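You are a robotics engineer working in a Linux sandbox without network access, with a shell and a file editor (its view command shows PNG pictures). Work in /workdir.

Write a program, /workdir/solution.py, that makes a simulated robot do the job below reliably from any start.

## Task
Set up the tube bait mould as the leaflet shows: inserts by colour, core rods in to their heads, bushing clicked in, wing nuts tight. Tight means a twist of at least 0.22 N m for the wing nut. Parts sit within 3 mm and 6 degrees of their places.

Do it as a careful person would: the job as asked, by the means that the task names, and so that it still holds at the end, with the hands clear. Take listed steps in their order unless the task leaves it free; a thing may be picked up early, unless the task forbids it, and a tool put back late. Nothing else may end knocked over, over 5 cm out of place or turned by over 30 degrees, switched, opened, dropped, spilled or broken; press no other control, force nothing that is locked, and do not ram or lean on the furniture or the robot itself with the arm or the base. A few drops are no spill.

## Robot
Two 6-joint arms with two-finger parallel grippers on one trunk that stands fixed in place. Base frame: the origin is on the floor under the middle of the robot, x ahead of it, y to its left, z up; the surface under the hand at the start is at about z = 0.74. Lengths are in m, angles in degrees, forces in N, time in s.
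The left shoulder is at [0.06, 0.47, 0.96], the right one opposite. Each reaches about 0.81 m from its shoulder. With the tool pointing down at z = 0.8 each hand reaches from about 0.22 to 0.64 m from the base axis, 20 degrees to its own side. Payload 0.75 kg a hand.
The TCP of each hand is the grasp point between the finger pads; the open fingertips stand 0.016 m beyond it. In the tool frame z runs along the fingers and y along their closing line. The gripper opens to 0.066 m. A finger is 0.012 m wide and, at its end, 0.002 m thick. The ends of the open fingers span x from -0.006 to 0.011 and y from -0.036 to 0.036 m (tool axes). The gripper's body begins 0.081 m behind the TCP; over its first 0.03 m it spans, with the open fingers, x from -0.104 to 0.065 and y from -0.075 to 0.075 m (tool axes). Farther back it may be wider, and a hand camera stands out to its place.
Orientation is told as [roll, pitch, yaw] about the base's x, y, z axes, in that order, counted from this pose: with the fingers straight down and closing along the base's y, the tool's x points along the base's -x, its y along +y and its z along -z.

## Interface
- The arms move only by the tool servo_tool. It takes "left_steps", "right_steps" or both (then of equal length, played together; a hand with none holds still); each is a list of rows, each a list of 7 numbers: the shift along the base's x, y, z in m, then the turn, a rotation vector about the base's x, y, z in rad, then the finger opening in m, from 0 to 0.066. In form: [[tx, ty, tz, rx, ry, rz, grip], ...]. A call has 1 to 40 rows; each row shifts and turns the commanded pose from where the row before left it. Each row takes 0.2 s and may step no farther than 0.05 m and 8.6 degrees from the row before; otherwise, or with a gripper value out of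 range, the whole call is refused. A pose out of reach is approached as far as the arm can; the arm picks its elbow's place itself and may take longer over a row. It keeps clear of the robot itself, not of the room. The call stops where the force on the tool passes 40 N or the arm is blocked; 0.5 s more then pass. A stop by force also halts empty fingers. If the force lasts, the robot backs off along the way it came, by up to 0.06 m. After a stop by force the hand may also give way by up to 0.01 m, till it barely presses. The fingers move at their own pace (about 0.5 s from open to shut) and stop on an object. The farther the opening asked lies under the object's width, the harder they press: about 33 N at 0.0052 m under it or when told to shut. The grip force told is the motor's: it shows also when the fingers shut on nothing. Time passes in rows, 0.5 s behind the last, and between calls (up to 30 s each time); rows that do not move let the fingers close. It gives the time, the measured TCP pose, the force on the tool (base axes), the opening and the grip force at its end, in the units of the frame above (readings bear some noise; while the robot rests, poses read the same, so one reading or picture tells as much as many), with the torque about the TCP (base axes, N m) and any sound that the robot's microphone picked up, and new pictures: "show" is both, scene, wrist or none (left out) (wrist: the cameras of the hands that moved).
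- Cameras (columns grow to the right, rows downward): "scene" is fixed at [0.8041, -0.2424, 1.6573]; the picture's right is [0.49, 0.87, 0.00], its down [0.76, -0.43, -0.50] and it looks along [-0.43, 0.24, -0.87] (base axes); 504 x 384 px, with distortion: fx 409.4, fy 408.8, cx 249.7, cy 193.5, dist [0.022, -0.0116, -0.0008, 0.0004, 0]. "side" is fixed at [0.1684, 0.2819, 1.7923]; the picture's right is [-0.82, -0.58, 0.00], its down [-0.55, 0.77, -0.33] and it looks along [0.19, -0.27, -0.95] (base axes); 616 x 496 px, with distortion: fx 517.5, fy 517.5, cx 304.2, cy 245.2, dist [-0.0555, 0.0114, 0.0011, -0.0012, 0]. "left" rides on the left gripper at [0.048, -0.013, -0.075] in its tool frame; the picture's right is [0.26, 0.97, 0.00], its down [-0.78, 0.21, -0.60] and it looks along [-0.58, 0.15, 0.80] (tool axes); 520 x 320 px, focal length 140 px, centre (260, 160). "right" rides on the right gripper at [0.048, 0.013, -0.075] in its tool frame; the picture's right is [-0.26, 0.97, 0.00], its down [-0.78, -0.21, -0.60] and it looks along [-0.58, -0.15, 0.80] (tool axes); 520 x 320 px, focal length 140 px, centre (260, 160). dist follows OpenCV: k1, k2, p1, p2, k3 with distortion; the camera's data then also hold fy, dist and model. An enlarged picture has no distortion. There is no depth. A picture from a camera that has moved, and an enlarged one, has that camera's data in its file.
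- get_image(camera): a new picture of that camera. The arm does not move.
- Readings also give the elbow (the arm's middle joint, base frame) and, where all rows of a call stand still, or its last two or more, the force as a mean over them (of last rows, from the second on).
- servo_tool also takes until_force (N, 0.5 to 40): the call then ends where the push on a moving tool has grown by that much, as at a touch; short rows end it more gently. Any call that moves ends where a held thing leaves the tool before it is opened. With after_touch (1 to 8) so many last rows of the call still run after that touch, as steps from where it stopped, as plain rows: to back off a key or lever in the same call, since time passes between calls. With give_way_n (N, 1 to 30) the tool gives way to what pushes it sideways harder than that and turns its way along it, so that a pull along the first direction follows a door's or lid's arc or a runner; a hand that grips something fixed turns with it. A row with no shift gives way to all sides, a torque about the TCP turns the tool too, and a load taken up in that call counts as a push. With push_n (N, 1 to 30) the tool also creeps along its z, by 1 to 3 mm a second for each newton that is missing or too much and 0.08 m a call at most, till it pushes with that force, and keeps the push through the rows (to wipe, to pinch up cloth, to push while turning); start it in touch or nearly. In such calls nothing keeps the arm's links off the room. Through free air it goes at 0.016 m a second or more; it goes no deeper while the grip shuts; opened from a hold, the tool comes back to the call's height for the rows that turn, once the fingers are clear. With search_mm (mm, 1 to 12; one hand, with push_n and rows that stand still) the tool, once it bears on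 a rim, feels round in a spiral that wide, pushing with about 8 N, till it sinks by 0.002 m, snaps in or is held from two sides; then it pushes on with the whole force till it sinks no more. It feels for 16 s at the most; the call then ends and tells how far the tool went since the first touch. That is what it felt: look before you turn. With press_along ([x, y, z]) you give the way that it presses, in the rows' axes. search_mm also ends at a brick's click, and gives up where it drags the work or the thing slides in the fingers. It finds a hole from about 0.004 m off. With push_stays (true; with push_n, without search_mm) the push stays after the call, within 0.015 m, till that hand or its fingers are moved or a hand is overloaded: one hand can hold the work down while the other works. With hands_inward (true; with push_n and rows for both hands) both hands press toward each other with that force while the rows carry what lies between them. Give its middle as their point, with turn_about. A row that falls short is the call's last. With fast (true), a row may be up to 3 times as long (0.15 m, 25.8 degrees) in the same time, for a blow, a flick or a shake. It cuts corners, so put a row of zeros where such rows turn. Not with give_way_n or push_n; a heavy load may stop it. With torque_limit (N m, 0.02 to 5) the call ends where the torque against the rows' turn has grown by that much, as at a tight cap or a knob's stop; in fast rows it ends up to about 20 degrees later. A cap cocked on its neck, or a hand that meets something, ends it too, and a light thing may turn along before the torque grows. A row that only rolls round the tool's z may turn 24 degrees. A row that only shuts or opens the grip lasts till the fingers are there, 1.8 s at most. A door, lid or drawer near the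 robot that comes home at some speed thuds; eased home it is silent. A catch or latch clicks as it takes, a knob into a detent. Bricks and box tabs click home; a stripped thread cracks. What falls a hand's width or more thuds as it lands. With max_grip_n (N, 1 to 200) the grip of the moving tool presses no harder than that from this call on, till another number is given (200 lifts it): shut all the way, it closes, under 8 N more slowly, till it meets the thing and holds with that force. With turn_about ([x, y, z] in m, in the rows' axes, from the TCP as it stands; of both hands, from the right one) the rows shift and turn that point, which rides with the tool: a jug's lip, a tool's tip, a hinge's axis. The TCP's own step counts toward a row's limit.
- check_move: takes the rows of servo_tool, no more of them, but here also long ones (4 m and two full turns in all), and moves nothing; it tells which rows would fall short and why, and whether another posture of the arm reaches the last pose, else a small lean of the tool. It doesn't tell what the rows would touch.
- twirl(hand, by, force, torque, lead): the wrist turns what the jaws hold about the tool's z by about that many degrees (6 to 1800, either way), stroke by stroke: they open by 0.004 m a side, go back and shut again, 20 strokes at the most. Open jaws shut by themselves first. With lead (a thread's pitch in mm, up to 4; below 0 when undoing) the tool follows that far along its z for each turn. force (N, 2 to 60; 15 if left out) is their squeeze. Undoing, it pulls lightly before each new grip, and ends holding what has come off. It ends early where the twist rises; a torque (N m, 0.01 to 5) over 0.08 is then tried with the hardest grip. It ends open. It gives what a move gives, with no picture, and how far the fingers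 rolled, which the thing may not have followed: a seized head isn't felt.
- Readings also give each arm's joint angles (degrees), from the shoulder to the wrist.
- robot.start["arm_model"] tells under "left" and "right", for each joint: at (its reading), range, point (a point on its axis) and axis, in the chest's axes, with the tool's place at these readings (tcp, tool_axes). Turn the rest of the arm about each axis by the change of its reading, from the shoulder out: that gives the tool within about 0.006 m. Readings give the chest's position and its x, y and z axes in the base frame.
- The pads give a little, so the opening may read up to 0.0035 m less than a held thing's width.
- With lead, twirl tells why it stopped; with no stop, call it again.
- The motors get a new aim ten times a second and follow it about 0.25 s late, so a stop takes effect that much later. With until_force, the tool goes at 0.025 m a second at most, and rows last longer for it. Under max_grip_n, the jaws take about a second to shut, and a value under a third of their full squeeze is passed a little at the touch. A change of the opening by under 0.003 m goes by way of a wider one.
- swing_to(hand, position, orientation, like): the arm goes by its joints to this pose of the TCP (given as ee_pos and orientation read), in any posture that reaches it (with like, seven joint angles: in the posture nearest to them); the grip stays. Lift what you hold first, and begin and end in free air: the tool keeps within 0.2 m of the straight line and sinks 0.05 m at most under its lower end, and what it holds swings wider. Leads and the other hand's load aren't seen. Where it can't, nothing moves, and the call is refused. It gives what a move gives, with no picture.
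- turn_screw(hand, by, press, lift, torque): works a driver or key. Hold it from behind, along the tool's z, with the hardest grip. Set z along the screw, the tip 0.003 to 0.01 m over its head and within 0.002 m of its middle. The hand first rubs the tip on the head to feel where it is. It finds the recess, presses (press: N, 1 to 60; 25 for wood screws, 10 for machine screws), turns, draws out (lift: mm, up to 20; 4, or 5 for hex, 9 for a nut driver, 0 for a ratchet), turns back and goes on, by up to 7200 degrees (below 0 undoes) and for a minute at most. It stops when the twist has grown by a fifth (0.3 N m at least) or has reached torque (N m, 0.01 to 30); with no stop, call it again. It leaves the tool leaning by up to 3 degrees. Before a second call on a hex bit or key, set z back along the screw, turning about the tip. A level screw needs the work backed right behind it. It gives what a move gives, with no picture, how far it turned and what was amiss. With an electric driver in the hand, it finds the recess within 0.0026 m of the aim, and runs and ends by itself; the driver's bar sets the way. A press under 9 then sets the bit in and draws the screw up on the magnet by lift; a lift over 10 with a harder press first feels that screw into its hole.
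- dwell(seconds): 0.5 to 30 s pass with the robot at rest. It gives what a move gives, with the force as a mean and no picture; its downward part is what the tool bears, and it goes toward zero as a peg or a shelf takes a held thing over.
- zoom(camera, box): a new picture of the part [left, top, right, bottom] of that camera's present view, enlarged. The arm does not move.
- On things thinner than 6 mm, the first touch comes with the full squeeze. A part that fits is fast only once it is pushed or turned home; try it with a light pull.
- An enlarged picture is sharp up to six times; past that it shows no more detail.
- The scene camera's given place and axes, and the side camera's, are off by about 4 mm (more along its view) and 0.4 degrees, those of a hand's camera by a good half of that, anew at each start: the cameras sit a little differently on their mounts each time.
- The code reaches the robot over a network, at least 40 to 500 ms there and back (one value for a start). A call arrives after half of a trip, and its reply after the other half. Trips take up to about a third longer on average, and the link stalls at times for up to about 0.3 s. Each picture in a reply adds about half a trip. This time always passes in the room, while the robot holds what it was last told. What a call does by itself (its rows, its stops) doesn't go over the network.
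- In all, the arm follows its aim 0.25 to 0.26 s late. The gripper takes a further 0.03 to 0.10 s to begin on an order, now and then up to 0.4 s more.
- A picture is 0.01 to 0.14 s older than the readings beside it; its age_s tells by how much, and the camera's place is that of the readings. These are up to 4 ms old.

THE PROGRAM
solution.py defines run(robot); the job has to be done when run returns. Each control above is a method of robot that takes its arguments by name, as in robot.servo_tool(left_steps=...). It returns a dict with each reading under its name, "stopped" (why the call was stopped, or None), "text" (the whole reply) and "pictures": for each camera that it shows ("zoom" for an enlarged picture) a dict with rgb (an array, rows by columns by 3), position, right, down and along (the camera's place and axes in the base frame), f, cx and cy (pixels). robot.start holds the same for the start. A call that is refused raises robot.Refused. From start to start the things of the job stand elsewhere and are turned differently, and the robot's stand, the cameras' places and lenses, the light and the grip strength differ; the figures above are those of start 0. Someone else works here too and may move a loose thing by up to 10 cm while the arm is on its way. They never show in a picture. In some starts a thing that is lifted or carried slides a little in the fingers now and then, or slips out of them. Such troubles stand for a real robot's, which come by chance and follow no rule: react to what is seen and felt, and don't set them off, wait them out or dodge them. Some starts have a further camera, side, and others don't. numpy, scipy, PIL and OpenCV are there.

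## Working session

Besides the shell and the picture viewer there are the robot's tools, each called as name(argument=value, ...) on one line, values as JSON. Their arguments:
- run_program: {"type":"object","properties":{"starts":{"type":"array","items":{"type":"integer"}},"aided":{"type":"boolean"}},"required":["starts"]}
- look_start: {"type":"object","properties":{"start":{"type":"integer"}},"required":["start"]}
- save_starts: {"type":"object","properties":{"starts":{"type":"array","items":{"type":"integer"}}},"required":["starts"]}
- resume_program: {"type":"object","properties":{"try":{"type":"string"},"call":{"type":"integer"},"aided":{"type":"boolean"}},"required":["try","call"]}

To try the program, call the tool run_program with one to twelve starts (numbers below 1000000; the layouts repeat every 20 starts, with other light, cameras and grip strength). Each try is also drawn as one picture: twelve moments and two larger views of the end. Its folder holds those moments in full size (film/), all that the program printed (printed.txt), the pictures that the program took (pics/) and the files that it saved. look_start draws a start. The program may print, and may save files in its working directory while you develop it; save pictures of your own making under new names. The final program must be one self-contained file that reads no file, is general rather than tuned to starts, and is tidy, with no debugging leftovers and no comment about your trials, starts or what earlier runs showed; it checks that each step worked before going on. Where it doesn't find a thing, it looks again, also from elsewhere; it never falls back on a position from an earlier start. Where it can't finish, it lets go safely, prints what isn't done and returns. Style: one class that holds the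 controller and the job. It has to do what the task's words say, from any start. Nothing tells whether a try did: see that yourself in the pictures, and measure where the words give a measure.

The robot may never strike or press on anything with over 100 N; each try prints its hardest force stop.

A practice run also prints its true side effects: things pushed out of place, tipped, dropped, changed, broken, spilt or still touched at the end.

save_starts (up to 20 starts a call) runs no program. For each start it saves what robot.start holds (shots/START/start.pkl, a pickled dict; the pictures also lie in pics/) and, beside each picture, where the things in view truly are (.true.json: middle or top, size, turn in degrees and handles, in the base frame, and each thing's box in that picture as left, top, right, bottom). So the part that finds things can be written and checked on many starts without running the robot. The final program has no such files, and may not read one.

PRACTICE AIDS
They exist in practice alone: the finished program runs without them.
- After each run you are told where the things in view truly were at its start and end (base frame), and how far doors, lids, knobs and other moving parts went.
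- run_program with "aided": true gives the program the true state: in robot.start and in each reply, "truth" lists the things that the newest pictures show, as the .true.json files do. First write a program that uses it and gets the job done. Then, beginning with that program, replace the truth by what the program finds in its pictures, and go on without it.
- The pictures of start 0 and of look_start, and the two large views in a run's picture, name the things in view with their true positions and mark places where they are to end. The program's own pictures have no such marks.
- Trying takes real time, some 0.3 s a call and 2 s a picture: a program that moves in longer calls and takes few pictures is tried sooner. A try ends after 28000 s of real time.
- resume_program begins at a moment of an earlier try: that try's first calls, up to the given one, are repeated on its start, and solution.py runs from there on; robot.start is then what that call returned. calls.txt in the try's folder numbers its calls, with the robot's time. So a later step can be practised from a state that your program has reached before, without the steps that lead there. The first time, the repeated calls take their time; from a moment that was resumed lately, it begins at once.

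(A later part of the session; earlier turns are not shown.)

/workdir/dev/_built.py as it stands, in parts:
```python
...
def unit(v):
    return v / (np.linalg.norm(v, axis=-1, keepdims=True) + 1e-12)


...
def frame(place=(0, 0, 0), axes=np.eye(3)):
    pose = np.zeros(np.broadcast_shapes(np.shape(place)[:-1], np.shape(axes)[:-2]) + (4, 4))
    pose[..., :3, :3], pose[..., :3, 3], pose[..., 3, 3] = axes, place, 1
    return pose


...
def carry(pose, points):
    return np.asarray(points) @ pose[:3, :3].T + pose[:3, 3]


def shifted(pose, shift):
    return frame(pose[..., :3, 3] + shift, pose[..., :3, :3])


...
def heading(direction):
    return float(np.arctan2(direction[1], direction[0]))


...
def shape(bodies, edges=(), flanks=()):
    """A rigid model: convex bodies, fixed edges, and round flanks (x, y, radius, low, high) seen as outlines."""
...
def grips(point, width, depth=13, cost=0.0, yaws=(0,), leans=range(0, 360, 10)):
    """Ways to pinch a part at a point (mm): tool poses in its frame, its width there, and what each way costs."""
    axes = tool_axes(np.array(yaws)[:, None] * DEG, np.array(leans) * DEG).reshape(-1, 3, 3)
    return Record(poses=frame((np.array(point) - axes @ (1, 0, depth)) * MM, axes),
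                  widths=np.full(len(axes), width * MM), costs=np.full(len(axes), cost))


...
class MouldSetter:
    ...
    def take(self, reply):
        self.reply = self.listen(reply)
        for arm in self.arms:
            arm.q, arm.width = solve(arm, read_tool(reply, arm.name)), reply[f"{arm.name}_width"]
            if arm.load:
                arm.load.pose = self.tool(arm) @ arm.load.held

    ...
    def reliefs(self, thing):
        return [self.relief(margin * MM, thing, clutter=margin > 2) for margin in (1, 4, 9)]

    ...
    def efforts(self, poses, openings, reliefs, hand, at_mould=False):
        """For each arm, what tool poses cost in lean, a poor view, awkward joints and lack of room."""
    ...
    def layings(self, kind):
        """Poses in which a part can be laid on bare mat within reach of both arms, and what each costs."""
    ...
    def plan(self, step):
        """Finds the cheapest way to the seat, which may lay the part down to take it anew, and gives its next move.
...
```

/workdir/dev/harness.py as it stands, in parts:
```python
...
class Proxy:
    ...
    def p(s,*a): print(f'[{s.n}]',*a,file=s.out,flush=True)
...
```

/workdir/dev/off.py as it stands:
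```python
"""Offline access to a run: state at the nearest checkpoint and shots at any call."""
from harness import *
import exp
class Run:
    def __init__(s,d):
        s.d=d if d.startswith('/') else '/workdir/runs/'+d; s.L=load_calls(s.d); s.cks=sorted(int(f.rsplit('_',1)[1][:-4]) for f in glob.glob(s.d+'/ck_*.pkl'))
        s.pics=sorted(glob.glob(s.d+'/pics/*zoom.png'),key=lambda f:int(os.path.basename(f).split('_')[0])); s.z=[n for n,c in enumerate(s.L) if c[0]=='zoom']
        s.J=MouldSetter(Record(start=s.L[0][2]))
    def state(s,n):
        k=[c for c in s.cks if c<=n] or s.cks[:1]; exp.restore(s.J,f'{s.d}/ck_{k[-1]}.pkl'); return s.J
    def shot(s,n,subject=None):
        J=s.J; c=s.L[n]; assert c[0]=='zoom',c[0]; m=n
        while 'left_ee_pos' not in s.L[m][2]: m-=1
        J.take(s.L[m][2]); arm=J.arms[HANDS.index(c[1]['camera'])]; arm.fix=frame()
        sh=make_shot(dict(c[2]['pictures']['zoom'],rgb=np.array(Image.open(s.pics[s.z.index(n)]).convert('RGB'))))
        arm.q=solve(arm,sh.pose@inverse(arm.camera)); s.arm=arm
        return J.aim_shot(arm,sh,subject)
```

```bash
cd /workdir/dev; cat t19.py | head -60; cat > t47.py <<'E'
from off import *
R=Run('034_start154'); J=R.state(1103); J.take(R.L[1208][2]) if 'left_ee_pos' in R.L[1208][2] else None
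s=J.steps[17]; t=s.thing; K=t.kind
z=unit(np.array([.87,.49,0])); 
pose=frame((0,0,0),np.c_[np.cross(Z,z),Z,z]); pose=shifted(pose,np.array([.3855,.0988,.7594])-carry(pose,K.shape.middle)); t.pose=pose
rel=J.reliefs(t); H=K.grips.poses; W=K.grips.widths
pk=J.efforts((pose@K.symmetries)[:,None]@H,W+FINGER_PLAY,rel,J.hand)
for side in (0,1):
  for k in range(len(H)):
    c=pk[side,:,k].min()
    if np.isfinite(c):
        T=(pose@K.symmetries[pk[side,:,k].argmin()])@H[k]; print(side,k,round(c,1),'cam %.0f yaw %.0f'%(np.arcsin(-T[2,0])/DEG,heading(-T[:3,0])/DEG))
places,prices=J.layings(K); print(len(places))
lay=np.array([J.efforts((p@K.symmetries)[:,None]@H,W+FINGER_PLAY,rel,J.rough_hand).min(1) for p in places])
up=places[:,2,2]>.9
print('upright lay',np.round(lay[up].min((0,1))[36:],1))
print(J.plan(s))
E
python t47.py
```

```text
from harness import *
def world(st):
    J=MouldSetter(Record(start=pickle.load(open(f'/workdir/shots/{st}/start.pkl','rb')))); K=J.kinds
    M=true_mould(st); m=M[:3,3]; J.mould.pose=M; J.things=[J.mould]
    J.mat=np.array([[-.195,-.4],[.145,-.4],[.145,.4],[-.195,.4]])+m[:2]
    J.bare=((GROUND>J.mat[0])&(GROUND<J.mat[2])).all(2).astype(np.uint8)
    def clear(c,h): J.bare[(np.abs(GROUND-c[:2])<h).all(2)]=0
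    clear(m,(.062,.11)); clear(m+[-.095,.14,0],(.04,.02)); clear(m+[.04,-.266,0],(.045,.1)); clear(m+[.05,.29,0],(.06,.11))
    L={}
    for t in true_things(st):
        n=t['name']; c=np.array(t['centre']); k=K[[x for x in K if x.split()[-1] in n and x!='mould'][0]]; A=about(2,(t['yaw']+90)*DEG)
        if k.name=='core rod': A=about(1,np.pi/2)
        elif t['tilt']>3: A=A@about(TILT.get(st,0),t['tilt']*DEG*SG.get(st,1))
        x=Record(kind=k,pose=frame(c-A@k.shape.middle,A),local=None,sure=True,name=n); J.things.append(x); L.setdefault(k.name,[]).append(x)
        if not k.large and k.name!='core rod': clear(c,.016)
    for o in([-.075,.335,-.019],[.085,.14,-.019]):
        x=Record(kind=K['wing nut'],pose=frame(m+o),local=None,sure=True); J.things.append(x); L.setdefault('wing nut',[]).append(x); clear(m+o,.02)
    for n,v in L.items():
        S=[s for s in J.steps if s.kind.name==n]
        if n=='insert': v=[[x for x in v if c in x.name][0] for c in('red','gold','green','blue','purple')]
        else: v.sort(key=lambda x:x.pose[1,3]); S.sort(key=lambda s:s.seat[1,3])
        for s,x in zip(S,v): s.thing=x
    return J
TILT={4:1}; SG={}
def desc(T): return f'{np.arcsin(-T[2,0])/DEG:.0f}'+(f'/t{np.arcsin(T[2,1])/DEG:.0f}' if abs(T[2,1])>.05 else '')
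if __name__=='__main__':
  for st in map(int,sys.argv[1:]):
    J=world(st); out=[]; n=0
    for s in J.steps:
        t=s.thing; o=s.kind.name.split()[-1]+':'
        try:
          for i in range(5):
            m=J.plan(s); t.pose=levelled(t.kind,t.pose); T=t.pose@m.hold; o+=m.arm.name[0].upper()+desc(T)
            t.held=inverse(m.hold); t.width=m.width; t.tries=0; m.arm.load=t; n+=1
            m=J.plan(s); m.arm.load=None
            if m.place is None:
                t.pose=J.mould.pose@s.seat@m.turned; t.local=s.seat; o+='>'+desc(t.pose@inverse(t.held)); break
            t.pose=m.place; o+='_'+desc(t.pose@inverse(t.held))+','
        except RuntimeError as e:
            o+='!!!'+str(e)
            for a in J.arms: a.load=None
        out.append(o)
    print(st,n,' '.join(out),flush=True)
0 41 4.5 cam -40 yaw 29
0 42 1.1 cam -30 yaw 29
0 43 0.4 cam -20 yaw 29
0 44 0.1 cam -10 yaw 29
0 45 0.0 cam -0 yaw 29
0 46 0.1 cam 10 yaw 29
0 47 0.8 cam 20 yaw 29
0 48 2.0 cam 30 yaw 29
0 49 4.0 cam 40 yaw 29
0 50 6.6 cam 50 yaw 29
0 51 9.6 cam 60 yaw 29
0 59 2.3 cam -40 yaw -151
0 60 1.1 cam -30 yaw -151
0 61 0.4 cam -20 yaw -151
0 62 0.1 cam -10 yaw -151
0 63 0.0 cam -0 yaw -151
0 64 0.1 cam 10 yaw -151
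0 65 0.8 cam 20 yaw -151
0 66 2.0 cam 30 yaw -151
0 67 4.1 cam 40 yaw -151
0 68 9.2 cam 50 yaw -151
1 48 2.7 cam 30 yaw 29
1 49 4.1 cam 40 yaw 29
1 50 6.7 cam 50 yaw 29
1 51 9.8 cam 60 yaw 29
1 59 2.3 cam -40 yaw -151
1 60 1.7 cam -30 yaw -151
252
upright lay [0.  0.1 0.3 0.8 2.1 4.1 7.  inf inf inf inf inf inf inf inf inf inf inf inf inf inf inf inf inf inf inf inf inf inf inf inf 7.5 1.3 0.7 0.3 0.1]
namespace(arm=namespace(name='left', shoulder=array([0.0598, 0.47  , 0.9601]), links=array([[ 0.    ,  0.    ,  0.    ],
       [ 0.0595, -0.    ,  0.3   ],
       [ 0.    ,  0.    ,  0.3001],
       [ 0.    ,  0.    ,  0.    ],
       [ 0.    ,  0.    ,  0.    ],
       [ 0.    ,  0.    ,  0.1997]]), view=namespace(rgb=array([[[177, 141, 104],
        [178, 141, 105],
        [175, 137, 103],
        ...,
        [ 37,  36,  35],
        [ 37,  37,  36],
        [ 37,  39,  38]],

       [[176, 138, 102],
        [176, 139, 103],
        [174, 137, 102],
        ...,
        [ 37,  36,  35],
        [ 38,  38,  37],
        [ 39,  40,  39]],

       [[177, 139, 104],
        [175, 137, 102],
        [172, 135, 100],
        ...,
        [ 37,  37,  36],
        [ 39,  38,  38],
        [ 39,  39,  38]],

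       ...,

       [[  3,   2,   0],
        [  4,   3,   1],
        [ 11,  10,   8],
        ...,
        [ 48,  46,  44],
        [ 49,  47,  44],
        [ 47,  45,  43]],

       [[  5,   4,   3],
        [  1,   0,   0],
        [  3,   2,   1],
        ...,
        [ 46,  45,  43],
        [ 46,  44,  43],
        [ 47,  44,  44]],

       [[ 38,  38,  35],
        [ 14,  13,  12],
        [  4,   3,   2],
        ...,
        [ 45,  44,  43],
        [ 47,  45,  44],
        [ 48,  45,  45]]], shape=(320, 520, 3), dtype=uint8), image=array([[[206.767 , 169.8275, 133.5523],
        [206.4508, 169.3321, 133.5681],
        [205.0186, 167.2597, 132.4963],
        ...,
        [ 66.6265,  65.9481,  64.9657],
        [ 67.4174,  67.5174,  66.5288],
        [ 67.6747,  68.5313,  67.5392]],

       [[206.2343, 168.8101, 132.9369],
        [205.6881, 168.3887, 132.7824],
        [204.4778, 166.927 , 131.9257],
        ...,
        [ 66.7197,  66.1455,  65.2394],
        [ 67.8865,  67.8035,  66.9226],
        [ 68.3217,  68.7809,  67.8599]],

       [[205.0849, 167.3012, 132.3019],
        [203.9971, 166.4615, 131.4698],
        [202.6008, 165.2502, 130.3249],
        ...,
        [ 66.8287,  66.4067,  65.654 ],
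        [ 68.3366,  67.9469,  67.2425],
        [ 68.8984,  68.6612,  67.7785]],

       ...,

       [[ 39.4744,  38.5927,  36.7586],
        [ 40.3602,  39.3525,  37.6365],
        [ 42.7197,  41.4283,  39.6411],
        ...,
        [ 77.3922,  75.6375,  73.5784],
        [ 77.6563,  75.7004,  73.4683],
        [ 77.5077,  75.3987,  73.4139]],

       [[ 38.5933,  37.7156,  36.4988],
        [ 36.1417,  35.1818,  34.2105],
        [ 35.0498,  33.9945,  32.7754],
        ...,
        [ 76.4379,  74.8485,  73.146 ],
        [ 76.7813,  74.7814,  73.4783],
        [ 77.0381,  74.6062,  73.7387]],

       [[ 47.0961,  46.4209,  44.9208],
        [ 40.5915,  39.7084,  38.689 ],
        [ 34.8916,  33.8889,  32.8586],
        ...,
        [ 75.8278,  74.2644,  72.9336],
        [ 76.5758,  74.5704,  73.6529],
        [ 77.1423,  74.6022,  74.1258]]], shape=(320, 520, 3), dtype=float32), tint=array([[[ 0.2599,  0.1706],
        [ 0.2598,  0.1684],
        [ 0.2624,  0.1654],
        ...,
        [ 0.0145,  0.0107],
        [ 0.0048,  0.0105],
        [-0.0043,  0.0104]],

       [[ 0.2621,  0.1696],
        [ 0.2615,  0.1687],
        [ 0.2629,  0.1671],
        ...,
        [ 0.0127,  0.0098],
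        [ 0.0064,  0.0093],
        [ 0.    ,  0.0096]],

       [[ 0.2632,  0.1666],
        [ 0.2635,  0.1676],
        [ 0.2644,  0.1686],
        ...,
        [ 0.0099,  0.0081],
        [ 0.009 ,  0.0074],
        [ 0.0081,  0.0092]],

       ...,

       [[ 0.0385,  0.0346],
        [ 0.039 ,  0.0317],
        [ 0.0432,  0.0313],
        ...,
        [ 0.0301,  0.0196],
        [ 0.0332,  0.0213],
        [ 0.0336,  0.0189]],

       [[ 0.0323,  0.0233],
        [ 0.0336,  0.0199],
        [ 0.04  ,  0.0259],
        ...,
        [ 0.0267,  0.0163],
        [ 0.0288,  0.0125],
        [ 0.0311,  0.0083]],

       [[ 0.0253,  0.0233],
        [ 0.0287,  0.0185],
        [ 0.0366,  0.0219],
        ...,
        [ 0.0245,  0.0128],
        [ 0.0268,  0.0088],
        [ 0.0301,  0.0045]]], shape=(320, 520, 2), dtype=float32), size=array([520, 320]), covers=[(namespace(planes=array([[[-0.9575, -0.    ,  0.2883, -0.0067],
        [-0.9502, -0.108 ,  0.2924, -0.0069],
        [-0.    , -0.9165,  0.4001, -0.0082],
        [ 0.    ,  0.    , -1.    , -0.03  ],
        [ 0.    ,  0.    ,  1.    , -0.0165],
        [ 0.    ,  0.9956, -0.0942,  0.0016],
        [ 0.9731, -0.    ,  0.2302, -0.0116],
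        [ 0.9779,  0.0833,  0.1919, -0.011 ],
        [-0.9575, -0.    ,  0.2883, -0.0067],
        [-0.9502, -0.108 ,  0.2924, -0.0069],
        [-0.    , -0.9165,  0.4001, -0.0082],
        [ 0.    ,  0.    , -1.    , -0.03  ],
        [ 0.    ,  0.    ,  1.    , -0.0165],
        [ 0.    ,  0.9956, -0.0942,  0.0016],
        [ 0.9731, -0.    ,  0.2302, -0.0116],
        [ 0.9779,  0.0833,  0.1919, -0.011 ],
        [-0.9575, -0.    ,  0.2883, -0.0067],
        [-0.9502, -0.108 ,  0.2924, -0.0069],
        [-0.    , -0.9165,  0.4001, -0.0082]],

       [[-0.9821,  0.1522, -0.1107, -0.0236],
        [-0.9684,  0.2444, -0.0495, -0.0185],
        [-0.963 ,  0.    , -0.2696, -0.036 ],
        [-0.9554,  0.2744,  0.1091, -0.0108],
        [-0.7895, -0.0897,  0.6071,  0.0052],
        [-0.6535,  0.755 ,  0.0534, -0.0055],
        [-0.0754, -0.9729,  0.2187, -0.0159],
        [-0.    , -0.9992,  0.04  , -0.0248],
        [ 0.    , -0.9806,  0.1961, -0.0157],
        [-0.    , -0.    , -1.    , -0.08  ],
        [ 0.    ,  0.    ,  1.    ,  0.03  ],
        [-0.    ,  0.9962,  0.0877,  0.007 ],
        [ 0.0502, -0.974 ,  0.2209, -0.0158],
        [ 0.6544,  0.0558,  0.7541,  0.0114],
        [ 0.6816,  0.7129,  0.165 , -0.0038],
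        [ 0.8256,  0.5227,  0.2126, -0.0058],
        [ 0.8415,  0.5189,  0.1506, -0.009 ],
        [ 0.963 , -0.    , -0.2696, -0.0456],
        [ 0.9821,  0.1522, -0.1107, -0.0334]]]), corners=array([[-0.002 ,  0.    ,  0.0165],
       [ 0.008 ,  0.    ,  0.0165],
       [-0.002 , -0.0017,  0.0165],
       [ 0.008 , -0.0017,  0.0165],
       [-0.016 , -0.0044, -0.03  ],
       [ 0.0175, -0.0044, -0.03  ],
       [-0.014 , -0.022 , -0.03  ],
       [ 0.019 , -0.022 , -0.03  ],
       [-0.016 , -0.0044, -0.03  ],
       [ 0.0175, -0.0044, -0.03  ],
       [-0.014 , -0.022 , -0.03  ],
       [ 0.019 , -0.022 , -0.03  ],
       [-0.018 , -0.005 , -0.046 ],
       [ 0.022 , -0.005 , -0.046 ],
       [-0.023 , -0.024 , -0.042 ],
       [ 0.033 , -0.024 , -0.042 ],
       [-0.022 , -0.027 , -0.055 ],
       [ 0.032 , -0.027 , -0.055 ],
       [-0.015 ,  0.    , -0.08  ],
       [ 0.025 ,  0.    , -0.08  ],
       [-0.015 , -0.028 , -0.08  ],
       [ 0.025 , -0.028 , -0.08  ]]), middle=array([ 0.005 , -0.014 , -0.0318]), radius=np.float64(0.054074601246796083), flanks=(), templates={}, edges=array([], shape=(0, 6), dtype=float64), bodies=[array([[-0.002 ,  0.    ,  0.0165],
       [ 0.008 ,  0.    ,  0.0165],
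       [-0.002 , -0.0017,  0.0165],
       [ 0.008 , -0.0017,  0.0165],
       [-0.016 , -0.0044, -0.03  ],
       [ 0.0175, -0.0044, -0.03  ],
       [-0.014 , -0.022 , -0.03  ],
       [ 0.019 , -0.022 , -0.03  ]]), array([[-0.016 , -0.0044, -0.03  ],
       [ 0.0175, -0.0044, -0.03  ],
       [-0.014 , -0.022 , -0.03  ],
       [ 0.019 , -0.022 , -0.03  ],
       [-0.018 , -0.005 , -0.046 ],
       [ 0.022 , -0.005 , -0.046 ],
       [-0.023 , -0.024 , -0.042 ],
       [ 0.033 , -0.024 , -0.042 ],
       [-0.022 , -0.027 , -0.055 ],
       [ 0.032 , -0.027 , -0.055 ],
       [-0.015 ,  0.    , -0.08  ],
       [ 0.025 ,  0.    , -0.08  ],
       [-0.015 , -0.028 , -0.08  ],
       [ 0.025 , -0.028 , -0.08  ]])]), array([[ 1.   ,  0.   ,  0.   ,  0.   ],
       [ 0.   ,  1.   ,  0.   , -0.006],
       [ 0.   ,  0.   ,  1.   ,  0.   ],
       [ 0.   ,  0.   ,  0.   ,  1.   ]]), 0.0007), (namespace(planes=array([[[-0.9575,  0.    ,  0.2883, -0.0067],
        [-0.9502,  0.108 ,  0.2924, -0.0069],
        [-0.    , -0.9956, -0.0942,  0.0016],
        [ 0.    , -0.    , -1.    , -0.03  ],
        [-0.    , -0.    ,  1.    , -0.0165],
        [ 0.    ,  0.9165,  0.4001, -0.0082],
        [ 0.9731,  0.    ,  0.2302, -0.0116],
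        [ 0.9779, -0.0833,  0.1919, -0.011 ],
        [-0.9575,  0.    ,  0.2883, -0.0067],
        [-0.9502,  0.108 ,  0.2924, -0.0069],
        [-0.    , -0.9956, -0.0942,  0.0016],
        [ 0.    , -0.    , -1.    , -0.03  ],
        [-0.    , -0.    ,  1.    , -0.0165],
        [ 0.    ,  0.9165,  0.4001, -0.0082],
        [ 0.9731,  0.    ,  0.2302, -0.0116],
        [ 0.9779, -0.0833,  0.1919, -0.011 ],
        [-0.9575,  0.    ,  0.2883, -0.0067],
        [-0.9502,  0.108 ,  0.2924, -0.0069],
        [-0.    , -0.9956, -0.0942,  0.0016]],

       [[-0.9821, -0.1522, -0.1107, -0.0236],
        [-0.9684, -0.2444, -0.0495, -0.0185],
        [-0.963 , -0.    , -0.2696, -0.036 ],
        [-0.9554, -0.2744,  0.1091, -0.0108],
        [-0.7895,  0.0897,  0.6071,  0.0052],
        [-0.6535, -0.755 ,  0.0534, -0.0055],
        [-0.0754,  0.9729,  0.2187, -0.0159],
        [ 0.    , -0.9962,  0.0877,  0.007 ],
        [ 0.    ,  0.    , -1.    , -0.08  ],
        [-0.    , -0.    ,  1.    ,  0.03  ],
        [-0.    ,  0.9806,  0.1961, -0.0157],
        [ 0.    ,  0.9992,  0.04  , -0.0248],
        [ 0.0502,  0.974 ,  0.2209, -0.0158],
        [ 0.6544, -0.0558,  0.7541,  0.0114],
        [ 0.6816, -0.7129,  0.165 , -0.0038],
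        [ 0.8256, -0.5227,  0.2126, -0.0058],
        [ 0.8415, -0.5189,  0.1506, -0.009 ],
        [ 0.963 ,  0.    , -0.2696, -0.0456],
        [ 0.9821, -0.1522, -0.1107, -0.0334]]]), corners=array([[-0.002 ,  0.    ,  0.0165],
       [ 0.008 ,  0.    ,  0.0165],
       [-0.002 ,  0.0017,  0.0165],
       [ 0.008 ,  0.0017,  0.0165],
       [-0.016 ,  0.0044, -0.03  ],
       [ 0.0175,  0.0044, -0.03  ],
       [-0.014 ,  0.022 , -0.03  ],
       [ 0.019 ,  0.022 , -0.03  ],
       [-0.016 ,  0.0044, -0.03  ],
       [ 0.0175,  0.0044, -0.03  ],
       [-0.014 ,  0.022 , -0.03  ],
       [ 0.019 ,  0.022 , -0.03  ],
       [-0.018 ,  0.005 , -0.046 ],
       [ 0.022 ,  0.005 , -0.046 ],
       [-0.023 ,  0.024 , -0.042 ],
       [ 0.033 ,  0.024 , -0.042 ],
       [-0.022 ,  0.027 , -0.055 ],
       [ 0.032 ,  0.027 , -0.055 ],
       [-0.015 ,  0.    , -0.08  ],
       [ 0.025 ,  0.    , -0.08  ],
       [-0.015 ,  0.028 , -0.08  ],
       [ 0.025 ,  0.028 , -0.08  ]]), middle=array([ 0.005 ,  0.014 , -0.0318]), radius=np.float64(0.054074601246796083), flanks=(), templates={}, edges=array([], shape=(0, 6), dtype=float64), bodies=[array([[-0.002 ,  0.    ,  0.0165],
       [ 0.008 ,  0.    ,  0.0165],
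       [-0.002 ,  0.0017,  0.0165],
       [ 0.008 ,  0.0017,  0.0165],
       [-0.016 ,  0.0044, -0.03  ],
       [ 0.0175,  0.0044, -0.03  ],
       [-0.014 ,  0.022 , -0.03  ],
       [ 0.019 ,  0.022 , -0.03  ]]), array([[-0.016 ,  0.0044, -0.03  ],
       [ 0.0175,  0.0044, -0.03  ],
       [-0.014 ,  0.022 , -0.03  ],
       [ 0.019 ,  0.022 , -0.03  ],
       [-0.018 ,  0.005 , -0.046 ],
       [ 0.022 ,  0.005 , -0.046 ],
       [-0.023 ,  0.024 , -0.042 ],
       [ 0.033 ,  0.024 , -0.042 ],
       [-0.022 ,  0.027 , -0.055 ],
       [ 0.032 ,  0.027 , -0.055 ],
       [-0.015 ,  0.    , -0.08  ],
       [ 0.025 ,  0.    , -0.08  ],
       [-0.015 ,  0.028 , -0.08  ],
       [ 0.025 ,  0.028 , -0.08  ]])]), array([[1.   , 0.   , 0.   , 0.   ],
       [0.   , 1.   , 0.   , 0.006],
       [0.   , 0.   , 1.   , 0.   ],
       [0.   , 0.   , 0.   , 1.   ]]), 0.0007)], maps={}, f=140.3, centre=array([260., 160.]), pose=array([[ 0.2553, -0.7762, -0.5765,  0.0473],
       [ 0.9669,  0.2053,  0.1517, -0.0128],
       [ 0.0006, -0.5962,  0.8029, -0.0755],
       [ 0.    ,  0.    ,  0.    ,  1.    ]])), camera=array([[ 0.2553, -0.7762, -0.5765,  0.0473],
       [ 0.9669,  0.2053,  0.1517, -0.0128],
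       [ 0.0006, -0.5962,  0.8029, -0.0755],
       [ 0.    ,  0.    ,  0.    ,  1.    ]]), grip=0.0259, width=0.0506, load=None, slot=slice(0, 15, None), direction=array([ 1., -1.,  1., -1.,  1.,  1.]), weight=0.0, fix=array([[1., 0., 0., 0.],
       [0., 1., 0., 0.],
       [0., 0., 1., 0.],
       [0., 0., 0., 1.]]), astray=False, parked=True, cast=array([0.0132, 0.0124]), q=array([-0.6866,  0.988 ,  0.8972, -0.4401,  1.6409,  2.2746]), aim=array([-0.0286, -0.3858,  2.1433,  0.0317,  1.3614, -0.005 ]), lead=array([[-0.0077,  0.0021,  0.    , -0.0052],
       [ 0.0132,  0.0149, -0.0642, -0.0011],
       [ 0.003 ,  0.0049, -0.0175, -0.0068],
       [ 0.0017,  0.0031, -0.0568, -0.0024],
       [-0.    ,  0.0024, -0.008 ,  0.0015],
       [-0.0149,  0.0019,  0.    , -0.0052]]), lead_doubt=array([[[ 0.    , -0.    ,  0.    ,  0.    ],
        [-0.    ,  0.    ,  0.    ,  0.    ],
        [ 0.    ,  0.    ,  0.0003,  0.    ],
        [ 0.    ,  0.    ,  0.    ,  0.    ]],

       [[ 0.    ,  0.    , -0.    ,  0.    ],
        [ 0.    ,  0.    , -0.    , -0.    ],
        [-0.    , -0.    ,  0.    , -0.    ],
        [ 0.    , -0.    , -0.    ,  0.    ]],

       [[ 0.    , -0.    , -0.    ,  0.    ],
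        [-0.    ,  0.    ,  0.    ,  0.    ],
        [-0.    ,  0.    ,  0.0001, -0.    ],
        [ 0.    ,  0.    , -0.    ,  0.    ]],

       [[ 0.    ,  0.    ,  0.    , -0.    ],
        [ 0.    ,  0.    ,  0.    , -0.    ],
        [ 0.    ,  0.    ,  0.0001, -0.    ],
        [-0.    , -0.    , -0.    ,  0.    ]],

       [[ 0.    , -0.    , -0.    ,  0.    ],
        [-0.    ,  0.    ,  0.    , -0.    ],
        [-0.    ,  0.    ,  0.0002, -0.    ],
        [ 0.    , -0.    , -0.    ,  0.    ]],

       [[ 0.    , -0.    , -0.    ,  0.    ],
        [-0.    ,  0.    , -0.    , -0.    ],
        [-0.    , -0.    ,  0.0003, -0.    ],
        [ 0.    , -0.    , -0.    ,  0.    ]]])), hold=array([[-0.    , -1.    , -0.    ,  0.    ],
       [-0.6428,  0.    , -0.766 ,  0.0098],
       [ 0.766 ,  0.    , -0.6428,  0.0219],
       [ 0.    ,  0.    ,  0.    ,  1.    ]]), width=np.float64(0.041))
```

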